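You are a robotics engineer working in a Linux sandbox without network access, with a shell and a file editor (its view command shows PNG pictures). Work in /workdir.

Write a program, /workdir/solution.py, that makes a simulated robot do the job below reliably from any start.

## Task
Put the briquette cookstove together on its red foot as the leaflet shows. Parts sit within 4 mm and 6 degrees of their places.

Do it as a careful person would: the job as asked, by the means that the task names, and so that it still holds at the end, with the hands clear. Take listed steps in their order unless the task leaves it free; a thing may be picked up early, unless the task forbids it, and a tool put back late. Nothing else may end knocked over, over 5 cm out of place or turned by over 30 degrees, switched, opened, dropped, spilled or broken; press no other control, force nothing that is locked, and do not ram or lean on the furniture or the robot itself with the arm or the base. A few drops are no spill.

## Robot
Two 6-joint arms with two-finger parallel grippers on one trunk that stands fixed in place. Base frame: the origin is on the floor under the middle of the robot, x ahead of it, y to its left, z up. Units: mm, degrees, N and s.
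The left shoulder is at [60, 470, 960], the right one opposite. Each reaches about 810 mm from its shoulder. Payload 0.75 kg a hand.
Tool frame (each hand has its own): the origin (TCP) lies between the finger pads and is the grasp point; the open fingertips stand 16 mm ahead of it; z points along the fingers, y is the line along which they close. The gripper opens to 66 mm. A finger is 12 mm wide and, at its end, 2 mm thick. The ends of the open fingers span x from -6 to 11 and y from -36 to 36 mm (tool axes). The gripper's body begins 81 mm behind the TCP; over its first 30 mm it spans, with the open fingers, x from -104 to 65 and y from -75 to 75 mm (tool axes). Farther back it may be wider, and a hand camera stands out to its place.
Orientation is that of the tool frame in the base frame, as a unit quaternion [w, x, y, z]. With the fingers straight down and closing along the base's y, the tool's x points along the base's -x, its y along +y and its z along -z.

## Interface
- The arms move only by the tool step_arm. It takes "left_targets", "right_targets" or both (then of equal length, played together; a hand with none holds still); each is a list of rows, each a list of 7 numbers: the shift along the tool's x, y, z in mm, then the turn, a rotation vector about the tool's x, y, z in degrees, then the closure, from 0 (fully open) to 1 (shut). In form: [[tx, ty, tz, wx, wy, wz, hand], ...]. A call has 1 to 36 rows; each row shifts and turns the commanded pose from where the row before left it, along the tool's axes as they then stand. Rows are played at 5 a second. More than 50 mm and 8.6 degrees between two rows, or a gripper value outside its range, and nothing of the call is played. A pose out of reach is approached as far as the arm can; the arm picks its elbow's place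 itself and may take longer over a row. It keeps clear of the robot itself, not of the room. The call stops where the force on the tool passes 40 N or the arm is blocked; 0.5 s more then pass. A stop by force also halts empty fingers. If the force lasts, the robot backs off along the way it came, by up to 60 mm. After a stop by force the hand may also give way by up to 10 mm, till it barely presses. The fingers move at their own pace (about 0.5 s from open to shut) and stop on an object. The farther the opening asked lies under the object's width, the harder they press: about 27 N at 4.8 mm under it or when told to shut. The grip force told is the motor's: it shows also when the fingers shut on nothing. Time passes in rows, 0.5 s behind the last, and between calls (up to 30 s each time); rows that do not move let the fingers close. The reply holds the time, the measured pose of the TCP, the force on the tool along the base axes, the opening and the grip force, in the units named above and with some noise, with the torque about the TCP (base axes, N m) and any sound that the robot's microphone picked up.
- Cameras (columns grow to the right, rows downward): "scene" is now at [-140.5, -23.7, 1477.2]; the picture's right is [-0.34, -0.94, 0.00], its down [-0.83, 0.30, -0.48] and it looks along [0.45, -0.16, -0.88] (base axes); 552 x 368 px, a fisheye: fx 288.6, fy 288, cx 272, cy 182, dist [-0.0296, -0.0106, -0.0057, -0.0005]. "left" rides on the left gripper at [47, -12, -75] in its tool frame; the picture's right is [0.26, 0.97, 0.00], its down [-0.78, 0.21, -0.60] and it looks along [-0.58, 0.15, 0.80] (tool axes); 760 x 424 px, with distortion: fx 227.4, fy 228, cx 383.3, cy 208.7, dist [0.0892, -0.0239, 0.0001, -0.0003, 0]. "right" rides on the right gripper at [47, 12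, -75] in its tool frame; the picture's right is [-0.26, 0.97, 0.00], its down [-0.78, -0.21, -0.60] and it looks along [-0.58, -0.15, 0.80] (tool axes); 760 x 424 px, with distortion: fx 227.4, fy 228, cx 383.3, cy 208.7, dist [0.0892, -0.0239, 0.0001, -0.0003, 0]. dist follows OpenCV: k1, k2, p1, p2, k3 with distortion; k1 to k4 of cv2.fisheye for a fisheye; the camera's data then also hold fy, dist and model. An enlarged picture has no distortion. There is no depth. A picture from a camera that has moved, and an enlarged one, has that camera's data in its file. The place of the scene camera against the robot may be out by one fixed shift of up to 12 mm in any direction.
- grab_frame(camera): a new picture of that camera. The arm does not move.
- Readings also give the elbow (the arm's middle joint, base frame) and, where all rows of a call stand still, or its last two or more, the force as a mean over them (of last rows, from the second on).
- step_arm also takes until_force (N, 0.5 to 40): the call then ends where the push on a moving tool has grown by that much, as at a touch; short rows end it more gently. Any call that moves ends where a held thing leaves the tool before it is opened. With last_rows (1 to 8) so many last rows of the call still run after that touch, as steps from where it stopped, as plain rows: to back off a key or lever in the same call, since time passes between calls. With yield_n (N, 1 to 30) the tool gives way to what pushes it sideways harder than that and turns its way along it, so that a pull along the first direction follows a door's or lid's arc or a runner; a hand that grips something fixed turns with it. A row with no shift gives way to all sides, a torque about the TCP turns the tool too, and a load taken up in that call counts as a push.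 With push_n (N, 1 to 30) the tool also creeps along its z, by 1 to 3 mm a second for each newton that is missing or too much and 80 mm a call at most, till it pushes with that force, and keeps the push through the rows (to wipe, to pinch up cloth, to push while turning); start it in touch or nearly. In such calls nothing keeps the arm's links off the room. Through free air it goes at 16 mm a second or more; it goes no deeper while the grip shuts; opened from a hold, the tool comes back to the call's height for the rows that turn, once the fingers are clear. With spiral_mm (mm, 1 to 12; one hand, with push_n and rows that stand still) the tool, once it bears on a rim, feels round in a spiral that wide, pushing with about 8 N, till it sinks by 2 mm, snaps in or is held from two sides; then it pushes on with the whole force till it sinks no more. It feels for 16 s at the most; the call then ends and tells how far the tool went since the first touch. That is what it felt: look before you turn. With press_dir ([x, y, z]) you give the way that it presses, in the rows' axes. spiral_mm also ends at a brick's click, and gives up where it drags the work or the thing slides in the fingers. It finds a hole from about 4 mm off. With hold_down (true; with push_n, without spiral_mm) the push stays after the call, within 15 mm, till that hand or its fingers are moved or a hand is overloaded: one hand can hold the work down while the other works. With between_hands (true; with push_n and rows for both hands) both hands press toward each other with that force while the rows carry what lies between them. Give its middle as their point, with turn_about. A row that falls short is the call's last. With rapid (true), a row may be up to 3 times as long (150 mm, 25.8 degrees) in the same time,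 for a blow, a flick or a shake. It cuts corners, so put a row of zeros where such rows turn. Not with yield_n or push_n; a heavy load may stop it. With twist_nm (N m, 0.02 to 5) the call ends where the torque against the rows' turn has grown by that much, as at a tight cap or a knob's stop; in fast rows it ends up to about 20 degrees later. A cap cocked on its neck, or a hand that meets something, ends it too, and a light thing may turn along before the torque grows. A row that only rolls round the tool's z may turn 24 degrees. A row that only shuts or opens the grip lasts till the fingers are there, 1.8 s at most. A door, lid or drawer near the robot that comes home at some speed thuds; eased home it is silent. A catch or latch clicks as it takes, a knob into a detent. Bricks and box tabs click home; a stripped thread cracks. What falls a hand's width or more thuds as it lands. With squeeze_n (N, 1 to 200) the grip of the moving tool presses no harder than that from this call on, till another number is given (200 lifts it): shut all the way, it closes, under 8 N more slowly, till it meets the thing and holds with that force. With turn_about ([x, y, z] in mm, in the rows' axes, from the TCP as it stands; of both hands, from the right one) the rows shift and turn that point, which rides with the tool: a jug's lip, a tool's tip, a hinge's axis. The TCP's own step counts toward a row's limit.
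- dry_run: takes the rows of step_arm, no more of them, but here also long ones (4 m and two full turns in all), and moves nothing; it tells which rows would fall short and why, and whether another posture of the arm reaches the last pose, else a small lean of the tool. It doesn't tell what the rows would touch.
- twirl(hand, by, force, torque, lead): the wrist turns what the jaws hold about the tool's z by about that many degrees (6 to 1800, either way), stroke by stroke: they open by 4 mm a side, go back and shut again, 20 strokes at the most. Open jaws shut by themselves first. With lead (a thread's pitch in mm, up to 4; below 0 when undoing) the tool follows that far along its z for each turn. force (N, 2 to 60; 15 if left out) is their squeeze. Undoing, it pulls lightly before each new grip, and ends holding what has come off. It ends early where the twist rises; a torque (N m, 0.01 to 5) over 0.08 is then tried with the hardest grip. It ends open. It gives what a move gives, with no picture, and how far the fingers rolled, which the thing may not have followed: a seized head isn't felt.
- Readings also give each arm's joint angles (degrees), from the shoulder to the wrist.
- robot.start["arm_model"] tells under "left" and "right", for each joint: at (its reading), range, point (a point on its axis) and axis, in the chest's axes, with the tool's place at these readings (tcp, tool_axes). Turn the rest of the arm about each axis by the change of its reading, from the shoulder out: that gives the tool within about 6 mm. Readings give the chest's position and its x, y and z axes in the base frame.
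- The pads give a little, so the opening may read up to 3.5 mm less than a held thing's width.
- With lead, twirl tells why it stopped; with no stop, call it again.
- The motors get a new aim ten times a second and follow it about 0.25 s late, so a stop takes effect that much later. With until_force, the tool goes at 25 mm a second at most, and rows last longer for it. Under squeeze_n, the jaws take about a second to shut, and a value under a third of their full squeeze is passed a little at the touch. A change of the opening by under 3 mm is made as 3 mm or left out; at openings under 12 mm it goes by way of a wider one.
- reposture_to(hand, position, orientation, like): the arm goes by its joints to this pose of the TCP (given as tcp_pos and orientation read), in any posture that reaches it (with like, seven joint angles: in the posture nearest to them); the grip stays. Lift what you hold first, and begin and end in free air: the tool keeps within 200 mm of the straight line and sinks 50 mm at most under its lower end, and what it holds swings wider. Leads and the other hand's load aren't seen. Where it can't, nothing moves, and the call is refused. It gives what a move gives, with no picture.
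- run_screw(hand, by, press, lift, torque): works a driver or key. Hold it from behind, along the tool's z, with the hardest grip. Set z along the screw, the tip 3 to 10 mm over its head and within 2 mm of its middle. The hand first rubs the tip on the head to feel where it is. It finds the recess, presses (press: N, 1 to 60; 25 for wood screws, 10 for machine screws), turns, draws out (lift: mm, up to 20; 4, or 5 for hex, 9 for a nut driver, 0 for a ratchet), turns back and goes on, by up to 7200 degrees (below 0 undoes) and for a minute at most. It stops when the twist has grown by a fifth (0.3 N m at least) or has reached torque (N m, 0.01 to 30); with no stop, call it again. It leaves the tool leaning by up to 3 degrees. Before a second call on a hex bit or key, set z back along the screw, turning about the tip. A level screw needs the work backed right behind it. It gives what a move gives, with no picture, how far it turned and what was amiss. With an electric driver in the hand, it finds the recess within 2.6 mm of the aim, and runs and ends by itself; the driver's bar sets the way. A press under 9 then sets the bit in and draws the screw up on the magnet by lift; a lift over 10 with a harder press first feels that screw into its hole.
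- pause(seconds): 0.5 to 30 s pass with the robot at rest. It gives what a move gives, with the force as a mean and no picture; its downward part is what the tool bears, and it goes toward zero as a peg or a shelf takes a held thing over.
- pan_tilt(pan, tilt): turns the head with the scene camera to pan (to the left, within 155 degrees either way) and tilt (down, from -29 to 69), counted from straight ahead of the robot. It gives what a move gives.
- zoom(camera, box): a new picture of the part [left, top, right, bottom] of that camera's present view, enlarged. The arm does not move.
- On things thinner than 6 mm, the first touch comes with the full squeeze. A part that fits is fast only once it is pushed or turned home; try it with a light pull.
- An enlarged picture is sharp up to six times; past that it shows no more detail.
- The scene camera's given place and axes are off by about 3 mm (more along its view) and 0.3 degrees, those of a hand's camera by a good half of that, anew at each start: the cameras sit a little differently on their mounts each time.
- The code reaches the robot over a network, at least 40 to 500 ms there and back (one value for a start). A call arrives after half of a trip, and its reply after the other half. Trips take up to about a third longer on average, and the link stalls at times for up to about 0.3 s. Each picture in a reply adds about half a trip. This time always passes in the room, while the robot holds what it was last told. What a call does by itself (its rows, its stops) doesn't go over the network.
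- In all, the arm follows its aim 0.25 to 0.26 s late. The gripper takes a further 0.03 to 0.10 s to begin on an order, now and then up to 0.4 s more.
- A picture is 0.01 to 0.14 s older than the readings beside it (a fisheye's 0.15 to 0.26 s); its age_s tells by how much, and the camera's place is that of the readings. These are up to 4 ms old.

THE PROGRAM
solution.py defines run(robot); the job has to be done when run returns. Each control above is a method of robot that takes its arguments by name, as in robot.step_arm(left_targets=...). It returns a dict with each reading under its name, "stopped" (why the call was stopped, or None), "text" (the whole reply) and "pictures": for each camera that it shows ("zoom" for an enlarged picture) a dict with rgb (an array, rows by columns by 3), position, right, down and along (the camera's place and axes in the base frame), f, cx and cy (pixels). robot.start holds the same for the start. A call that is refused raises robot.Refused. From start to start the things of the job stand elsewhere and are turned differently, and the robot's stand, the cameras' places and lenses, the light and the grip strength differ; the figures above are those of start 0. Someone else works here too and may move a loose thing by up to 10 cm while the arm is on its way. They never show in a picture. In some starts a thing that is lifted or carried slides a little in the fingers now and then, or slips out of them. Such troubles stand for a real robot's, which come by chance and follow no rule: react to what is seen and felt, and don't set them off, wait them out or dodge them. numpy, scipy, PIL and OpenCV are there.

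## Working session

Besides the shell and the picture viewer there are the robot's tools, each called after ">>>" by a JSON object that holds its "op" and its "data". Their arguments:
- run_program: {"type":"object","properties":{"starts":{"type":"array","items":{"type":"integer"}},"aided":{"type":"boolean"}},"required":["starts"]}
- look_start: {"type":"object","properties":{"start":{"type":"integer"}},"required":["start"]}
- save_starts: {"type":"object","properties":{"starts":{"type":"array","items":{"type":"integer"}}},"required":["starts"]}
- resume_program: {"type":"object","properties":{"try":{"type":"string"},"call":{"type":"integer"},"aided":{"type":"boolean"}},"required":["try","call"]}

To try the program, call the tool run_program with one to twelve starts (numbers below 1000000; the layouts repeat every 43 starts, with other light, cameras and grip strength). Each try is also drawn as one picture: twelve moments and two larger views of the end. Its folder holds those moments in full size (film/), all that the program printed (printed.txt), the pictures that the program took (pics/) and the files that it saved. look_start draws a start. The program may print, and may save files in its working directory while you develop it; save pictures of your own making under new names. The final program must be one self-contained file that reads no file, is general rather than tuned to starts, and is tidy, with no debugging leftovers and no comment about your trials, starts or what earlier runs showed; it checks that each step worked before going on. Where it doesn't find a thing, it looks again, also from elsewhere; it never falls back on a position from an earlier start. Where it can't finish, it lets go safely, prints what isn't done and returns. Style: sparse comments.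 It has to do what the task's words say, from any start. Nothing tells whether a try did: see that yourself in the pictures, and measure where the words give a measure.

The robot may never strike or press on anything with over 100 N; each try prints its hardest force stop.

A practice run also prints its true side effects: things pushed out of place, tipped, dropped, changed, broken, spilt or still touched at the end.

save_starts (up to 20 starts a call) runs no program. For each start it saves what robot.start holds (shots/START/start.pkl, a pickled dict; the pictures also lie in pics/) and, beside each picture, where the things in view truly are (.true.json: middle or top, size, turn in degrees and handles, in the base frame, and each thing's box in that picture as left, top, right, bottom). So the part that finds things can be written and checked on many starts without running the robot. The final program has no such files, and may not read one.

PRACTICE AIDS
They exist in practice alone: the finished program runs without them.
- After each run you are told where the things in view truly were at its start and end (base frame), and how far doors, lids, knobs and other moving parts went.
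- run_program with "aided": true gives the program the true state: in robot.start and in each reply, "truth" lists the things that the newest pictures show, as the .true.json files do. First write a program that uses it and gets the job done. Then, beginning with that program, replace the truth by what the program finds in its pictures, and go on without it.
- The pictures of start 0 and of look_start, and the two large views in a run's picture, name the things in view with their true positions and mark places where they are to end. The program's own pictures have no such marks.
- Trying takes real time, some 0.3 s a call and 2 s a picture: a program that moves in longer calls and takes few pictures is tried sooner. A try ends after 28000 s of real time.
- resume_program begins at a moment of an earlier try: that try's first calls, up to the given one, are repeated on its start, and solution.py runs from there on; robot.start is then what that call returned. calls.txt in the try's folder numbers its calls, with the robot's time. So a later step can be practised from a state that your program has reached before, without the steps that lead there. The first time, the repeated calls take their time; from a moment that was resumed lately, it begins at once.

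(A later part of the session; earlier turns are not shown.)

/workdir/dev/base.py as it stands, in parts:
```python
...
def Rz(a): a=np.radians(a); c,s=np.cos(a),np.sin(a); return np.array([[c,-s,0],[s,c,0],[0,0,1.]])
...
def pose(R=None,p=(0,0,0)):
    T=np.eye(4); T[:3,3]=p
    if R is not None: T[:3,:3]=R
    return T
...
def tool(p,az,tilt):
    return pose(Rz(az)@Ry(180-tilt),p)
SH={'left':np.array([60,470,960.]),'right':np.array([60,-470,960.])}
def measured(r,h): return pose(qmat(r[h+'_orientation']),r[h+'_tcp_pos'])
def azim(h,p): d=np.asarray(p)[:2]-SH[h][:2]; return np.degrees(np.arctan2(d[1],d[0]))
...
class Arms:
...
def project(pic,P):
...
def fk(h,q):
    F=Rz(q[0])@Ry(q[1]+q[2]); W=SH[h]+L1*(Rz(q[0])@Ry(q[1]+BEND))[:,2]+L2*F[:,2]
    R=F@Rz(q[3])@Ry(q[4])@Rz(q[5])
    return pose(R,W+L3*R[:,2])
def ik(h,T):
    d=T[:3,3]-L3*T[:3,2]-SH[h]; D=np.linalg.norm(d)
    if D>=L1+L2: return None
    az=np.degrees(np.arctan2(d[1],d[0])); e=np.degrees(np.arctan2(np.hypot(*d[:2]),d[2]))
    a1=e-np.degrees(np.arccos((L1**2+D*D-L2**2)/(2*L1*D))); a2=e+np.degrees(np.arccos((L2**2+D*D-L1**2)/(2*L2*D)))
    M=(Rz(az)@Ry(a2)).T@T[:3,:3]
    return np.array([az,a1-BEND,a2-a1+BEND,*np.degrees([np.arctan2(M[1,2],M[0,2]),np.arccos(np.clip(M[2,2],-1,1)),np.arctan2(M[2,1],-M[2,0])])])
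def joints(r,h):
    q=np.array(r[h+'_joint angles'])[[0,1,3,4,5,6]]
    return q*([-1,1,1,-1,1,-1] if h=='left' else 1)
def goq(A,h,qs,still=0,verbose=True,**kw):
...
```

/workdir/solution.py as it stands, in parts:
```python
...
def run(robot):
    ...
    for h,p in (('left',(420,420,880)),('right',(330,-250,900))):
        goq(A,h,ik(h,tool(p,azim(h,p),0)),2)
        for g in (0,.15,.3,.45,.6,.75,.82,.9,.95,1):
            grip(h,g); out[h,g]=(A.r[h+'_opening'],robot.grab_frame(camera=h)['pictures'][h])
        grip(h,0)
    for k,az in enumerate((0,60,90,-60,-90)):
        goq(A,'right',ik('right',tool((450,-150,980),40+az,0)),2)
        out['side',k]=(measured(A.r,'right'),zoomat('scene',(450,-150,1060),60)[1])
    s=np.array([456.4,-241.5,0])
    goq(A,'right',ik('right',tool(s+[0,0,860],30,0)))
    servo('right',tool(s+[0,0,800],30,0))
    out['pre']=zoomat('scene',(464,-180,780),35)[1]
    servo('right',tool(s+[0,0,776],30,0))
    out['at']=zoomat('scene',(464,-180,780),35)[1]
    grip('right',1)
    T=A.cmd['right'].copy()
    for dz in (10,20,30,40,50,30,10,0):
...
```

>>> {"op": "run_program", "data": {"starts": [4]}}

```text
start 4: the program ran to its end; ended at 90 s after 88 calls; force stops 0; side effects: none; picture: runs/006_start4/film.png
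truly, at the start (base frame, mm): stove foot middle [464.0, -180.0, 756.0], turned 173.0 degrees; ash cup middle [627.0, -168.0, 751.0], turned -47.0 degrees; pillar middle [386.0, 282.0, 778.0], turned -66.0 degrees; pillar middle [424.0, 194.0, 778.0], turned -66.0 degrees; grate middle [612.0, 95.0, 749.0], turned -140.0 degrees; clay liner middle [437.0, -3.0, 776.0], turned 40.0 degrees; stove jacket middle [664.0, -298.0, 790.0], turned -157.0 degrees; top ring middle [540.0, -465.0, 755.0], turned -101.0 degrees; pot rest middle [403.0, -364.0, 770.0], turned -92.0 degrees; pot rest middle [401.0, -412.0, 770.0], turned -92.0 degrees; pot rest middle [399.0, -460.0, 770.0], turned -92.0 degrees; pillar block middle [405.0, 238.0, 753.0], turned -66.0 degrees; slotted holder middle [401.0, -412.0, 751.0], turned -92.0 degrees
truly, at the end (base frame, mm): stove foot middle [460.0, -191.0, 756.0], turned 166.0 degrees; ash cup middle [627.0, -168.0, 751.0], turned -47.0 degrees; pillar middle [386.0, 282.0, 778.0], turned -66.0 degrees; pillar middle [405.0, 238.0, 778.0], turned -66.0 degrees; pillar middle [424.0, 194.0, 778.0], turned -66.0 degrees; grate middle [612.0, 95.0, 749.0], turned -140.0 degrees; clay liner middle [437.0, -3.0, 776.0], turned 40.0 degrees; stove jacket middle [664.0, -298.0, 790.0], turned -157.0 degrees; top ring middle [540.0, -465.0, 755.0], turned -101.0 degrees; pot rest middle [403.0, -364.0, 770.0], turned -92.0 degrees; pot rest middle [401.0, -412.0, 770.0], turned -92.0 degrees; pot rest middle [399.0, -460.0, 770.0], turned -92.0 degrees; pillar block middle [405.0, 238.0, 753.0], turned -66.0 degrees; slotted holder middle [401.0, -412.0, 751.0], turned -92.0 degrees
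left 4.3 dq [-0.2  1.2 -0.4 -0.9  0.4  0.4] err [-1.1 -3.8 -5.9] F [9.0, -2.2, -0.8] None
grip 0 66.0 0.2
grip 0.15 56.1 0.0
grip 0.3 45.9 0.0
grip 0.45 36.0 0.0
grip 0.6 26.0 0.1
grip 0.75 16.1 0.0
grip 0.82 12.1 0.1
grip 0.9 5.9 0.1
grip 0.95 4.0 0.1
grip 1 0.0 25.8
grip 0 66.0 0.1
right 22.9 dq [ 0.   0.9 -0.3  0.1  0.1  0. ] err [ 0.4  0.9 -4.4] F [6.9, 5.5, -1.6] None
grip 0 66.0 0.0
grip 0.15 56.1 0.0
grip 0.3 45.9 0.0
grip 0.45 36.0 0.2
grip 0.6 26.0 0.2
grip 0.75 17.1 0.1
grip 0.82 12.1 0.1
grip 0.9 5.9 0.1
grip 0.95 3.1 0.1
grip 1 0.0 25.8
grip 0 66.0 0.1
right 41.3 dq [-0.1 -0.2  0.1 -0.1  0.2  0.3] err [-0.2 -1.5  1.7] F [-12.0, -8.5, -4.3] None
right 44.9 dq [ 0.  -0.1 -0.1 -0.   0.3  0. ] err [-0.3 -0.2  2. ] F [-9.9, -7.5, -4.2] None
right 47.2 dq [ 0.  -0.  -0.2 -0.1  0.4  0.2] err [-0.3 -0.5  2.1] F [-7.1, -6.5, -3.2] None
right 54.4 dq [ 0.   0.1 -0.3  0.1 -0.  -0.4] err [0.4 0.8 1.2] F [2.4, 2.3, 1.8] None
right 56.8 dq [ 0.   0.1 -0.2  0.1  0.3 -0.2] err [-0.6  0.3  0.5] F [-8.7, -6.8, -3.2] None
right 61.4 dq [ 0.2  1.5 -0.2  0.2  0.   0.2] err [ -2.3   1.1 -10.1] F [7.5, 4.8, -2.8] None
servo [-2.3 -2.5 -2.5] [-7.0, -3.9, -0.2] None
servo [ 0.3  0.7 -0.9] [2.8, 0.9, 2.0] None
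grip 1 21.7 32.6
right 71.3 dq [ 0.4  0.9 -0.3  0.5 -0.3 -0.1] err [-2.1  3.9 -6.1] F [4.9, 4.4, -6.1] None
right 72.7 dq [ 0.4  2.1 -0.1  0.6 -0.3 -0. ] err [ -6.3   1.9 -15.8] F [6.1, 6.1, -12.4] None
right 74.1 dq [ 0.5  3.   0.2  0.7 -0.2  0.1] err [-10.3   0.3 -24. ] F [2.5, 5.2, -15.7] None
right 75.4 dq [ 0.5  3.3  0.3  0.6 -0.2 -0. ] err [-12.4  -0.9 -27.4] F [3.0, 5.0, -19.1] None
right 76.8 dq [ 0.5  3.6  0.6  0.3 -0.2  0.1] err [-13.7  -2.6 -30.6] F [1.1, 2.6, -19.1] None
right 78.4 dq [ 0.3  1.4 -0.  -0.   0.6 -0.3] err [ -6.3  -1.4 -11.1] F [0.3, -1.0, -8.4] None
right 79.8 dq [ 0.1  0.2 -0.2 -0.   0.6 -0.3] err [-1.2 -0.3 -0.7] F [1.0, -1.5, -3.9] None
right 81.4 dq [-0.  -0.6 -0.3 -0.   1.3 -0.3] err [-0.3 -0.9  6.2] F [-4.5, -4.8, 13.4] None
right 83.2 dq [ 0.1  1.5 -0.8 -0.1  0.5  0. ] err [-0.9 -0.1 -7.8] F [0.4, -0.3, 0.5] stopped in row 4 (right hand): the held thing left the tool; the commanded pose is now the measured one
right 86.2 dq [-0.2  2.7 -1.3 -0.3  0.7 -0.2] err [ -0.4  -1.9 -12.5] F [6.3, 4.4, -4.7] None
grip 0 66.0 0.1
right 90.1 dq [-0.2  2.9 -0.4  0.   0.2 -0. ] err [  0.2  -1.3 -15.6] F [-1.0, -1.2, -5.9] None
```

```bash
cd /workdir; python3 -c "
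import pickle,numpy as np,cv2
from PIL import Image
o=pickle.load(open('runs/006_start4/log.pkl','rb'))
ims=[o['side',k][1]['rgb'] for k in (0,1,2,3)]+[o[k]['rgb'] for k in ('at','lift')]
ims=[(255*(im/255.)**0.6).astype(np.uint8) for im in ims]
Image.fromarray(np.vstack([np.hstack(ims[:3]),np.hstack(ims[3:])])).save('pics/a.png')
ims=[o['right',g][1]['rgb'][::-1,::-1] for g in (0,.3,.82,.95)]
ims=[(255*(im/255.)**0.6).astype(np.uint8) for im in ims]
Image.fromarray(np.vstack([np.hstack(ims[:2]),np.hstack(ims[2:])])).save('pics/b.png')
"
```

```text
(no output)
```

View /workdir/pics/a.png

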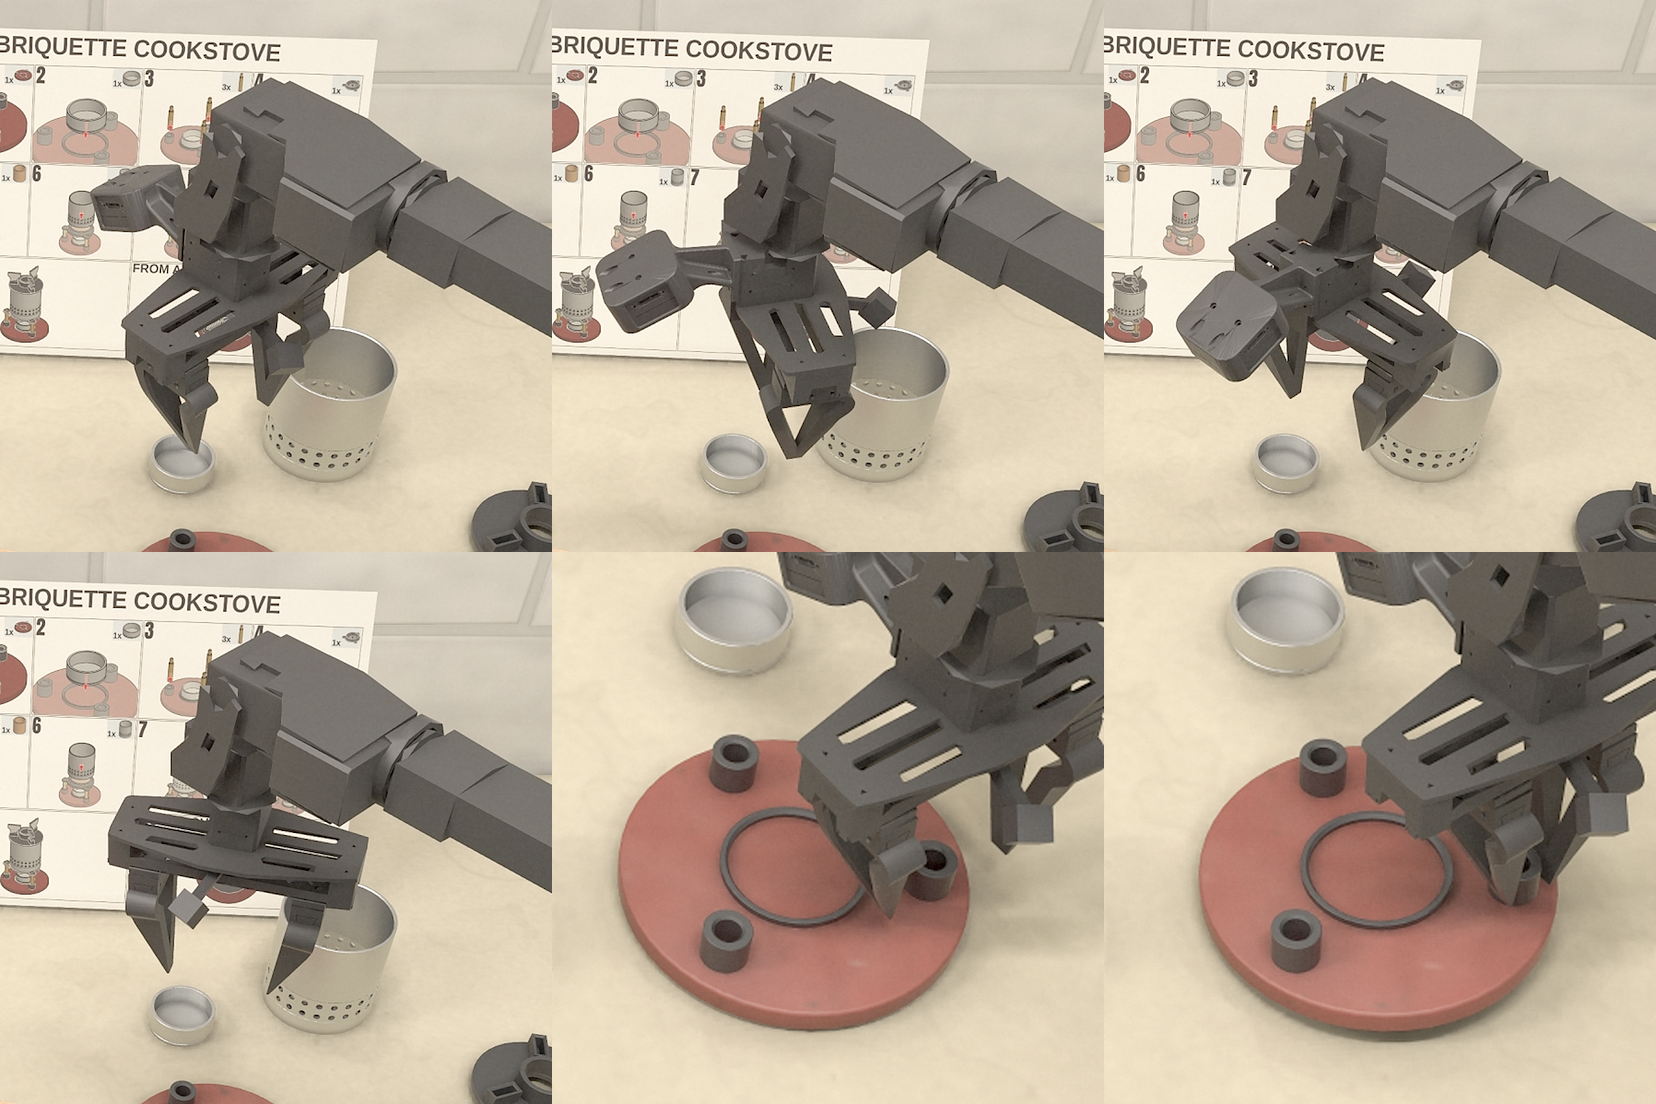

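View /workdir/pics/b.png

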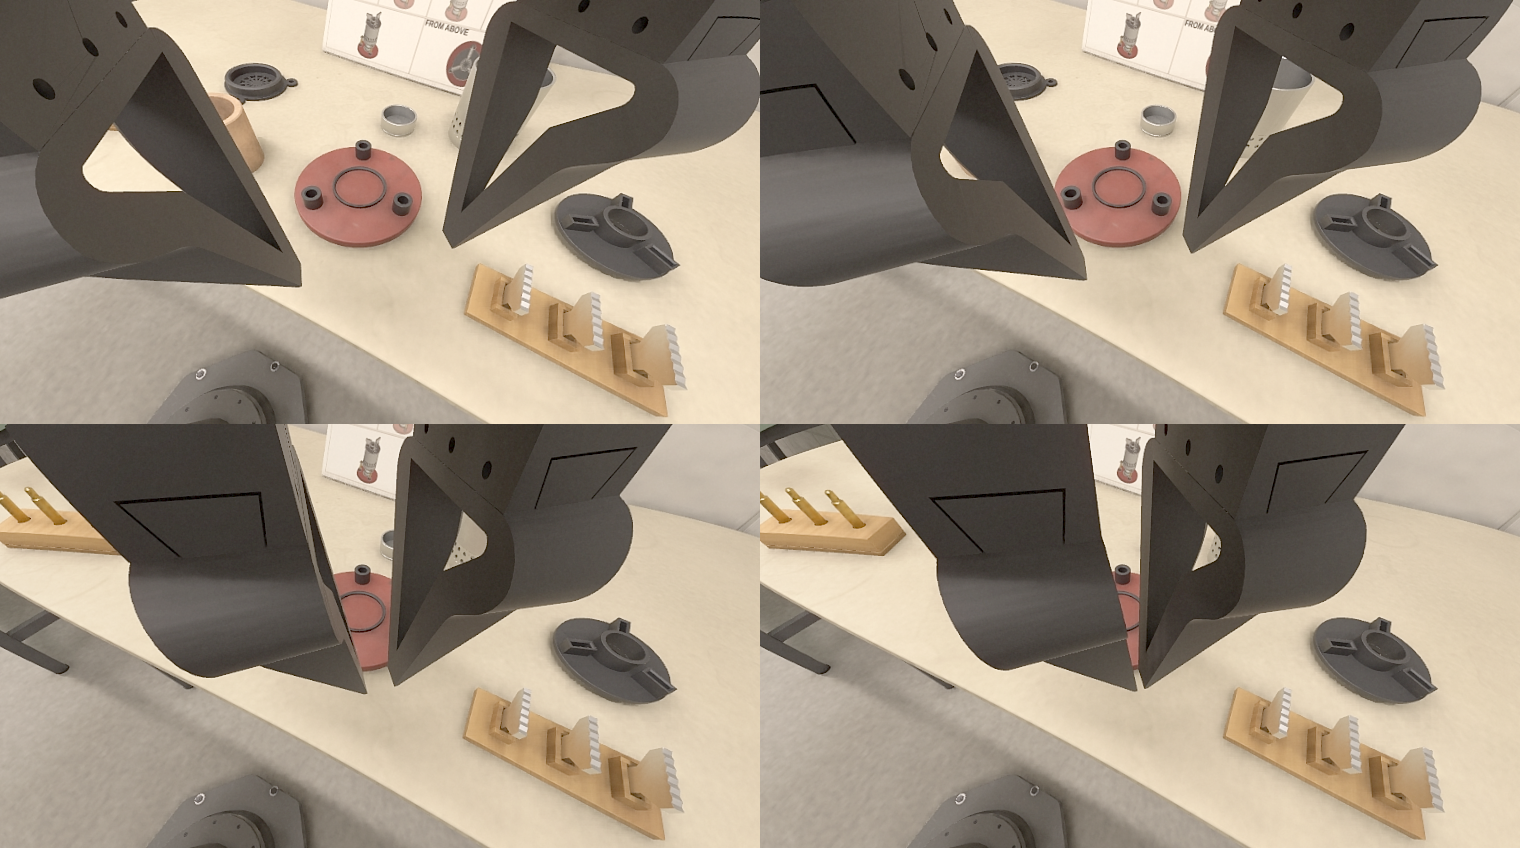

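```bash
cd /workdir && cat > dev/e4.py <<'E'
def run(robot):
    A=Arms(robot); out={}
    def servo(h,T,n=3):
        qt=ik(h,T); qc=qt.copy(); goq(A,h,qc,0,False)
        for i in range(n):
            qc=qc+(qt-joints(A.r,h)); goq(A,h,qc,0,False)
        print('servo',(measured(A.r,h)[:3,3]-T[:3,3]).round(1),A.r[h+'_wrist_force'],A.r['stopped'])
    def grip(h,g):
        A.grip[h]=g; A.r=robot.step_arm(**{h+'_targets':[[0]*6+[g]]*3}); print('grip',g,A.r[h+'_opening'],A.r[h+'_gripper_force'])
    robot.pan_tilt(pan=0,tilt=48)
    s=np.array([456.4,-241.5,0])
    goq(A,'right',ik('right',tool(s+[0,0,860],0,0)))
    servo('right',tool(s+[0,0,800],0,0))
    servo('right',tool(s+[0,0,771],0,0))
    grip('right',1)
    T=A.cmd['right'].copy()
    for k in range(1,7):
        goq(A,'right',ik('right',pose(T[:3,:3],T[:3,3]+[0,-15*k,0])),3); print(A.r['right_opening'])
    for k in range(1,7):
        goq(A,'right',ik('right',pose(Rz(-7*k)@T[:3,:3],T[:3,3]+[12*k,-90,0])),3); print(A.r['right_opening'])
    grip('right',0)
    T=A.cmd['right'].copy();T[2,3]+=150
    goq(A,'right',ik('right',T),3)
E
cat dev/base.py dev/e4.py > solution.py; sed -i 's/s=np.array(\[456.4,-241.5,0\])/s=np.array([552+62*np.cos(np.radians(137)),22+62*np.sin(np.radians(137)),0])/' solution.py; python3 - <<'E'
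s=open('/workdir/dev/base.py').read()+open('/workdir/dev/e4.py').read()
# start 10: foot (439,-50) yaw -8; socket at 202 deg
s=s.replace("s=np.array([456.4,-241.5,0])","s=np.array([439+62*np.cos(np.radians(202)),-50+62*np.sin(np.radians(202)),0])")
s=s.replace("[0,-15*k,0]","[0,18*k,0]").replace("pose(Rz(-7*k)@T[:3,:3],T[:3,3]+[12*k,-90,0])","pose(Rz(-7*k)@T[:3,:3],T[:3,3]+[-8*k,108-4*k,0])")
open('/workdir/solution.py','w').write(s)
E
```

```text
(no output)
```

>>> {"op": "run_program", "data": {"starts": [10]}}

```text
start 10: the program ran to its end; ended at 38 s after 25 calls; force stops 0; side effects: none; picture: runs/007_start10/film.png
truly, at the start (base frame, mm): stove foot middle [439.0, -50.0, 756.0], turned -8.0 degrees; ash cup middle [631.0, -72.0, 751.0], turned -24.0 degrees; pillar middle [370.0, 319.0, 778.0], turned -82.0 degrees; pillar middle [377.0, 272.0, 778.0], turned -82.0 degrees; pillar middle [383.0, 224.0, 778.0], turned -82.0 degrees; grate middle [561.0, 174.0, 749.0], turned 45.0 degrees; clay liner middle [627.0, 339.0, 776.0], turned 84.0 degrees; stove jacket middle [527.0, -228.0, 790.0], turned 111.0 degrees; top ring middle [531.0, -411.0, 755.0], turned 94.0 degrees; pot rest middle [400.0, -226.0, 770.0], turned -97.0 degrees; pot rest middle [393.0, -274.0, 770.0], turned -97.0 degrees; pot rest middle [387.0, -321.0, 770.0], turned -97.0 degrees; pillar block middle [377.0, 272.0, 753.0], turned -82.0 degrees; slotted holder middle [393.0, -274.0, 751.0], turned -97.0 degrees
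truly, at the end (base frame, mm): stove foot middle [454.0, 19.0, 756.0], turned -31.0 degrees; ash cup middle [631.0, -72.0, 751.0], turned -24.0 degrees; pillar middle [370.0, 319.0, 778.0], turned -82.0 degrees; pillar middle [377.0, 272.0, 778.0], turned -82.0 degrees; pillar middle [383.0, 224.0, 778.0], turned -82.0 degrees; grate middle [561.0, 174.0, 749.0], turned 45.0 degrees; clay liner middle [627.0, 339.0, 776.0], turned 84.0 degrees; stove jacket middle [527.0, -228.0, 790.0], turned 111.0 degrees; top ring middle [531.0, -411.0, 755.0], turned 94.0 degrees; pot rest middle [400.0, -226.0, 770.0], turned -97.0 degrees; pot rest middle [393.0, -274.0, 770.0], turned -97.0 degrees; pot rest middle [387.0, -321.0, 770.0], turned -97.0 degrees; pillar block middle [377.0, 272.0, 753.0], turned -82.0 degrees; slotted holder middle [393.0, -274.0, 751.0], turned -97.0 degrees
right 2.9 dq [-0.1 -0.5 -0.3  0.   0.9 -0.2] err [-0.2 -1.2  6.1] F [-4.1, -5.8, 1.8] None
servo [-0.6 -0.5 -1.1] [-7.6, -10.9, 0.9] None
servo [ 0.1  0.3 -0.1] [-2.6, -2.4, 3.9] None
grip 1 21.6 21.9
right 13.8 dq [-0.7 -1.2  0.7 -0.2  0.5 -0.5] err [ 4.2 -5.   8. ] F [-10.1, -17.6, 9.2] None
21.7
right 15.6 dq [-0.8 -1.2  0.6 -0.4  0.6 -0. ] err [ 6.3 -7.5  8.2] F [-10.1, -17.9, 8.6] None
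21.4
right 17.3 dq [-1.2 -0.9  0.2 -0.6  1.   0.6] err [ 9.6 -9.5  8.1] F [-8.6, -20.4, 9.7] None
21.7
right 19.1 dq [-1.3 -1.   0.3 -0.7  1.   0.5] err [ 11.7 -10.2   8.3] F [-9.4, -21.0, 7.6] None
21.9
right 20.8 dq [-1.2 -0.7 -0.1 -0.7  1.2  0.4] err [12.2 -9.2  8.4] F [-8.6, -21.5, 6.7] None
22.1
right 22.7 dq [-1.2 -0.6 -0.2 -0.6  1.   0.1] err [12.3 -8.   8.3] F [-8.8, -19.8, 6.7] None
21.8
right 24.6 dq [-1.4  0.1 -1.7 -0.7  0.3 -0.3] err [17.5 -3.6  8. ] F [6.6, 1.0, 5.2] None
20.4
right 26.5 dq [-0.2  0.3 -0.3 -0.2  0.3 -0.3] err [ 1.8 -1.9 -2.2] F [1.9, 2.1, -0.5] stopped in row 4 (right hand): the held thing left the tool; the commanded pose is now the measured one
0.0
right 28.2 dq [-0.5  0.9 -0.6 -0.4  0.1 -0.3] err [ 5.4 -4.1 -6.2] F [12.0, 16.1, 0.4] None
0.0
right 30.0 dq [-0.7  1.1 -0.9 -0.4  0.6 -0.7] err [ 6.9 -5.  -6.1] F [11.9, 14.9, 0.7] None
0.0
right 31.7 dq [-0.9  0.9 -0.6 -0.5  0.2 -0.3] err [ 8.1 -5.2 -6.2] F [11.8, 14.9, 1.3] None
0.0
right 33.4 dq [-0.9  1.1 -0.8 -0.4  0.2 -0.5] err [ 8.6 -4.7 -6.1] F [10.9, 12.0, -0.4] None
0.0
grip 0 65.5 0.1
right 37.5 dq [-0.3  1.2  1.5 -0.2 -0.8 -0.5] err [  1.3  -5.7 -18.6] F [-0.4, -1.0, -4.6] None
```

```bash
cd /workdir
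cat > dev/e5.py <<'E'
def run(robot):
    A=Arms(robot); out=[]
    robot.pan_tilt(pan=0,tilt=48)
    park={h:ik(h,tool((300,s*640,1020),s*35,0)) for h,s in (('left',1),('right',-1))}
    for h in SH: goq(A,h,park[h])
    r=robot.grab_frame(camera='scene'); full=r['pictures']['scene']; truth=r['truth']
    if isinstance(truth,dict): truth=truth['things']
    def zoom(cam,pic,p,w):
        c=project(pic,np.array(p,float))[0]; H,W=pic['rgb'].shape[:2]; v=w if cam=='scene' else w*H/W
        x=np.clip(c[0],w,W-w-1); y=np.clip(c[1],v,H-v-1)
        return robot.zoom(camera=cam,box=[int(x-w),int(y-v),int(x+w),int(y+v)])['pictures']['zoom']
    out.append(dict(cam='scene',tag='full',pic=full,r=A.r))
    for y in (330,0,-330): out.append(dict(cam='scene',tag='wide',pic=zoom('scene',full,(500,y,760),92),r=A.r))
    things=[t for t in truth if t['name'] not in('pillar','pot rest','leaflet')]
    for t in things: out.append(dict(cam='scene',tag=t['name'],pic=zoom('scene',full,t['centre'],40),r=A.r))
    for h in SH:
        for t in things:
            p=np.array(t['centre'],float); d=np.hypot(*(p-SH[h])[:2])
            if d>760 or (h=='left')!=(p[1]>0) and t['name']!='stove foot': continue
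            for daz,t0 in ((0,0),(-45,25),(45,25)):
                for tilt in range(t0,50,5):
                    T=tool(p,azim(h,p)+daz,tilt); back=(max(865,t['foot_top_z'][1]+55)-p[2])/np.cos(np.radians(tilt))
                    T[:3,3]-=T[:3,2]*back*.5-T[:3,0]*30; T[2,3]=max(865,t['foot_top_z'][1]+55); q=ik(h,T)
                    if q is not None and q[2]>35 and q[4]>18: break
                else: continue
                q0=ik(h,A.cmd[h]); mid=fk(h,(q+q0)/2); mid[2,3]=max(mid[2,3],920); qm=ik(h,mid)
                goq(A,h,[qm if qm is not None else (q+q0)/2,q],2,False)
                pic=robot.grab_frame(camera=h)['pictures'][h]
                out.append(dict(cam=h,tag=t['name'],pic=pic,zoom=zoom(h,pic,p,140),r=A.r,qc=q))
        T=A.cmd[h].copy(); T[2,3]+=60
        goq(A,h,[q for q in (ik(h,T),park[h]) if q is not None])
    goq(A,'left',ik('left',tool((330,170,1060),-90,25)))
    for az in (0,45,90,180-45):
        goq(A,'right',ik('right',tool((330,-30,1040),az,0)),2)
        pic=robot.grab_frame(camera='left')['pictures']['left']
        out.append(dict(cam='left',tag='hand',pic=pic,zoom=zoom('left',pic,(330,-30,1090),150),r=A.r))
    for o in out: o['r']={k:v for k,v in o['r'].items() if k!='pictures'}
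    pickle.dump((truth,out),open('log.pkl','wb'))
E
cat dev/base.py dev/e5.py > solution.py
```

```text
(no output)
```

>>> {"op": "run_program", "data": {"starts": [4,8,12], "aided": true}}

```text
start 4: the program ran to its end; ended at 151 s after 93 calls; force stops 0; side effects: none; picture: runs/008_start4/film.png
truly, at the start (base frame, mm): stove foot middle [464.0, -180.0, 756.0], turned 173.0 degrees; ash cup middle [627.0, -168.0, 751.0], turned -47.0 degrees; pillar middle [386.0, 282.0, 778.0], turned -66.0 degrees; pillar middle [424.0, 194.0, 778.0], turned -66.0 degrees; grate middle [612.0, 95.0, 749.0], turned -140.0 degrees; clay liner middle [437.0, -3.0, 776.0], turned 40.0 degrees; stove jacket middle [664.0, -298.0, 790.0], turned -157.0 degrees; top ring middle [540.0, -465.0, 755.0], turned -101.0 degrees; pot rest middle [403.0, -364.0, 770.0], turned -92.0 degrees; pot rest middle [401.0, -412.0, 770.0], turned -92.0 degrees; pot rest middle [399.0, -460.0, 770.0], turned -92.0 degrees; pillar block middle [405.0, 238.0, 753.0], turned -66.0 degrees; slotted holder middle [401.0, -412.0, 751.0], turned -92.0 degrees
truly, at the end (base frame, mm): stove foot middle [464.0, -180.0, 756.0], turned 173.0 degrees; ash cup middle [627.0, -168.0, 751.0], turned -47.0 degrees; grate middle [612.0, 95.0, 749.0], turned -140.0 degrees; clay liner middle [437.0, -3.0, 776.0], turned 40.0 degrees; stove jacket middle [664.0, -298.0, 790.0], turned -157.0 degrees; top ring middle [540.0, -465.0, 755.0], turned -101.0 degrees; pot rest middle [403.0, -364.0, 770.0], turned -92.0 degrees; pot rest middle [401.0, -412.0, 770.0], turned -92.0 degrees; pot rest middle [399.0, -460.0, 770.0], turned -92.0 degrees; pillar block middle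 [405.0, 238.0, 753.0], turned -66.0 degrees
left 5.3 dq [ 0.5  1.6  0.2 -1.3 -0.2  0.7] err [ 2.3 -0.8 -8.6] F [6.7, 4.0, 3.1] None
right 9.1 dq [-0.3  1.6 -0.2  1.  -0.2 -0.7] err [ 3.5 -0.2 -6.7] F [6.2, -4.0, 1.9] None
left 30.7 dq [ 0.8  1.9 -0.4 -1.2 -0.2  1.2] err [ 3.5  2.4 -7.6] F [7.0, 4.4, 1.8] None
right 131.7 dq [-0.3  1.5  0.8  1.4 -0.3 -1.3] err [  0.7   3.3 -12. ] F [-0.4, 0.4, -4.8] None
left 137.3 dq [ 0.6 -1.   0.7 -0.1  0.4 -0.1] err [-1.5  5.5  2.4] F [-5.7, 4.5, -3.7] None
right 142.1 dq [-0.1 -0.1 -0.4  0.   0.3  0.1] err [ 0.4 -0.6  2.8] F [-8.1, -13.5, -7.0] None
right 145.1 dq [-0.1  0.5 -1.2 -0.2  0.8  0.3] err [1.4 0.1 1.3] F [-1.2, -1.8, -0.4] None
right 148.1 dq [ 0.   0.6 -0.6 -0.3  0.2  0.2] err [ 1.8  0.7 -2.4] F [5.4, 9.0, 4.8] None
right 151.1 dq [ 0.   0.5 -0.4 -0.4 -0.   0.1] err [ 1.4  0.6 -3.3] F [0.1, 0.1, -1.4] None

start 8: the program ran to its end; ended at 216 s after 102 calls; force stops 0; side effects: none; picture: runs/008_start8/film.png
truly, at the start (base frame, mm): stove foot middle [414.0, -121.0, 756.0], turned -5.0 degrees; ash cup middle [562.0, 10.0, 751.0], turned -134.0 degrees; pillar middle [365.0, 216.0, 778.0], turned -118.0 degrees; pillar middle [343.0, 173.0, 778.0], turned -118.0 degrees; pillar middle [321.0, 131.0, 778.0], turned -118.0 degrees; grate middle [499.0, 180.0, 749.0], turned -5.0 degrees; clay liner middle [525.0, 380.0, 776.0], turned 46.0 degrees; stove jacket middle [587.0, -176.0, 790.0], turned -39.0 degrees; top ring middle [506.0, -390.0, 755.0], turned 29.0 degrees; pot rest middle [368.0, -275.0, 770.0], turned -105.0 degrees; pot rest middle [355.0, -321.0, 770.0], turned -105.0 degrees; pot rest middle [343.0, -368.0, 770.0], turned -105.0 degrees; pillar block middle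 [343.0, 173.0, 753.0], turned -118.0 degrees; slotted holder middle [355.0, -321.0, 751.0], turned -105.0 degrees
truly, at the end (base frame, mm): stove foot middle [414.0, -121.0, 756.0], turned -5.0 degrees; ash cup middle [562.0, 10.0, 751.0], turned -134.0 degrees; pillar middle [321.0, 131.0, 778.0], turned -118.0 degrees; grate middle [499.0, 180.0, 749.0], turned -5.0 degrees; clay liner middle [525.0, 380.0, 776.0], turned 46.0 degrees; stove jacket middle [587.0, -176.0, 790.0], turned -39.0 degrees; top ring middle [506.0, -390.0, 755.0], turned 29.0 degrees; pot rest middle [368.0, -275.0, 770.0], turned -105.0 degrees; pot rest middle [355.0, -321.0, 770.0], turned -105.0 degrees; pot rest middle [343.0, -368.0, 770.0], turned -105.0 degrees; pillar block middle [343.0, 173.0, 753.0], turned -118.0 degrees; slotted holder middle [355.0, -321.0, 751.0], turned -105.0 degrees
left 6.0 dq [ 0.3  1.8 -0.4 -1.1  0.2  0.8] err [ 3.3 -0.2 -6.8] F [7.1, 5.8, 3.0] None
right 10.4 dq [-0.6  1.8 -0.2  1.1  0.1 -0.8] err [ 2.3 -0.3 -8. ] F [7.7, -4.4, 2.5] None
left 101.0 dq [ 0.3  1.5 -0.2 -0.8 -0.2  0.7] err [ 3.   0.7 -6.7] F [6.9, 4.9, 0.9] None
right 190.4 dq [-1.   0.4  1.4  1.4 -0.6 -1.5] err [-2.9  2.1 -9.1] F [-3.2, 2.0, -3.8] None
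left 196.3 dq [ 0.3 -0.9  0.5  0.4  0.6 -0.2] err [-2.3  5.2  2. ] F [-6.9, 6.0, -3.8] None
right 201.3 dq [-0.1 -0.6  0.3 -0.3 -0.   0.2] err [ 0.7 -1.8  3.5] F [-9.3, -14.4, -7.1] None
right 205.6 dq [-0.1  0.2 -0.9 -0.1  0.6  0.3] err [ 1.  -0.   2.8] F [-2.2, -2.9, -0.7] None
right 209.9 dq [-0.1  0.2 -0.9 -0.3  0.5  0.4] err [ 1.4 -0.2  2.3] F [-5.9, -10.1, -5.3] None
right 214.2 dq [-0.1  0.3 -0.4 -0.3  0.3  0.4] err [ 1.5 -0.4 -0.5] F [-7.8, -11.9, -6.5] None

start 12: the program ran to its end; ended at 158 s after 96 calls; force stops 0; side effects: none; picture: runs/008_start12/film.png
truly, at the start (base frame, mm): stove foot middle [568.0, -68.0, 756.0], turned 109.0 degrees; ash cup middle [386.0, -53.0, 751.0], turned 169.0 degrees; pillar middle [409.0, 308.0, 778.0], turned -92.0 degrees; pillar middle [407.0, 260.0, 778.0], turned -92.0 degrees; pillar middle [405.0, 212.0, 778.0], turned -92.0 degrees; grate middle [542.0, 165.0, 749.0], turned -100.0 degrees; clay liner middle [395.0, 61.0, 776.0], turned 111.0 degrees; stove jacket middle [636.0, -277.0, 790.0], turned 142.0 degrees; top ring middle [587.0, -482.0, 755.0], turned 112.0 degrees; pot rest middle [417.0, -274.0, 770.0], turned -72.0 degrees; pot rest middle [432.0, -319.0, 770.0], turned -72.0 degrees; pot rest middle [447.0, -365.0, 770.0], turned -72.0 degrees; slotted holder middle [432.0, -319.0, 751.0], turned -72.0 degrees; pillar block middle [407.0, 260.0, 753.0], turned -92.0 degrees
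truly, at the end (base frame, mm): stove foot middle [568.0, -68.0, 756.0], turned 109.0 degrees; ash cup middle [386.0, -53.0, 751.0], turned 169.0 degrees; pillar middle [405.0, 212.0, 778.0], turned -92.0 degrees; grate middle [542.0, 165.0, 749.0], turned -100.0 degrees; clay liner middle [395.0, 61.0, 776.0], turned 111.0 degrees; stove jacket middle [636.0, -277.0, 790.0], turned 142.0 degrees; top ring middle [587.0, -482.0, 755.0], turned 112.0 degrees; pot rest middle [417.0, -274.0, 770.0], turned -72.0 degrees; pot rest middle [432.0, -319.0, 770.0], turned -72.0 degrees; pot rest middle [447.0, -365.0, 770.0], turned -72.0 degrees; pillar block middle [407.0, 260.0, 753.0], turned -92.0 degrees; slotted holder middle [432.0, -319.0, 751.0], turned -72.0 degrees
left 5.3 dq [ 0.2  1.6 -0.  -1.1  0.1  0.3] err [ 2.9 -1.5 -7.7] F [6.7, 4.5, 3.9] None
right 9.1 dq [-0.5  1.4 -0.5  1.   0.  -1.1] err [ 3.5 -1.5 -4.5] F [6.0, -3.9, 2.5] None
left 52.1 dq [ 0.6  1.3 -0.1 -1.1 -0.1  0.8] err [ 1.8  0.6 -5.9] F [7.2, 5.1, 1.6] None
right 137.9 dq [-0.3  1.3  0.8  1.1 -0.2 -1.1] err [  0.3   2.6 -10.4] F [-0.9, -0.1, -5.4] None
left 143.5 dq [ 0.3 -0.9  0.8  0.1  0.1 -0.4] err [-1.9  4.9  0.4] F [-6.4, 4.5, -3.9] None
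right 148.3 dq [-0.2 -1.4  2.3 -0.4 -1.  -0.3] err [ 0.8 -4.6  0.1] F [-4.7, -8.5, -3.5] None
right 151.4 dq [ 0.  -0.4  0.5 -0.4 -0.4  0. ] err [ 0.7 -0.8  0.9] F [1.2, 3.6, 3.8] None
right 154.4 dq [ 0.  -0.3  0.4 -0.3 -0.1  0.4] err [ 0.2 -1.   0.6] F [-1.0, 0.8, 0.7] None
right 157.5 dq [ 0.1 -0.2  0.1 -0.5 -0.1  0.2] err [-0.2 -0.2  0.4] F [1.8, 2.9, 3.4] None
```

```bash
ls -la /workdir/runs/*/log.pkl; df -h /workdir | tail -1
```

```text
-rw-r--r-- 1 agent agent 16408076 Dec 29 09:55 /workdir/runs/005_start4/log.pkl
-rw-r--r-- 1 agent agent 26661065 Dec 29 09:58 /workdir/runs/006_start4/log.pkl
-rw-r--r-- 1 agent agent 60039151 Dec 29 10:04 /workdir/runs/008_start12/log.pkl
-rw-r--r-- 1 agent agent 58098690 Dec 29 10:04 /workdir/runs/008_start4/log.pkl
-rw-r--r-- 1 agent agent 63903172 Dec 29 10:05 /workdir/runs/008_start8/log.pkl
/dev/vda        252G  1.9G   80G   3% /
```

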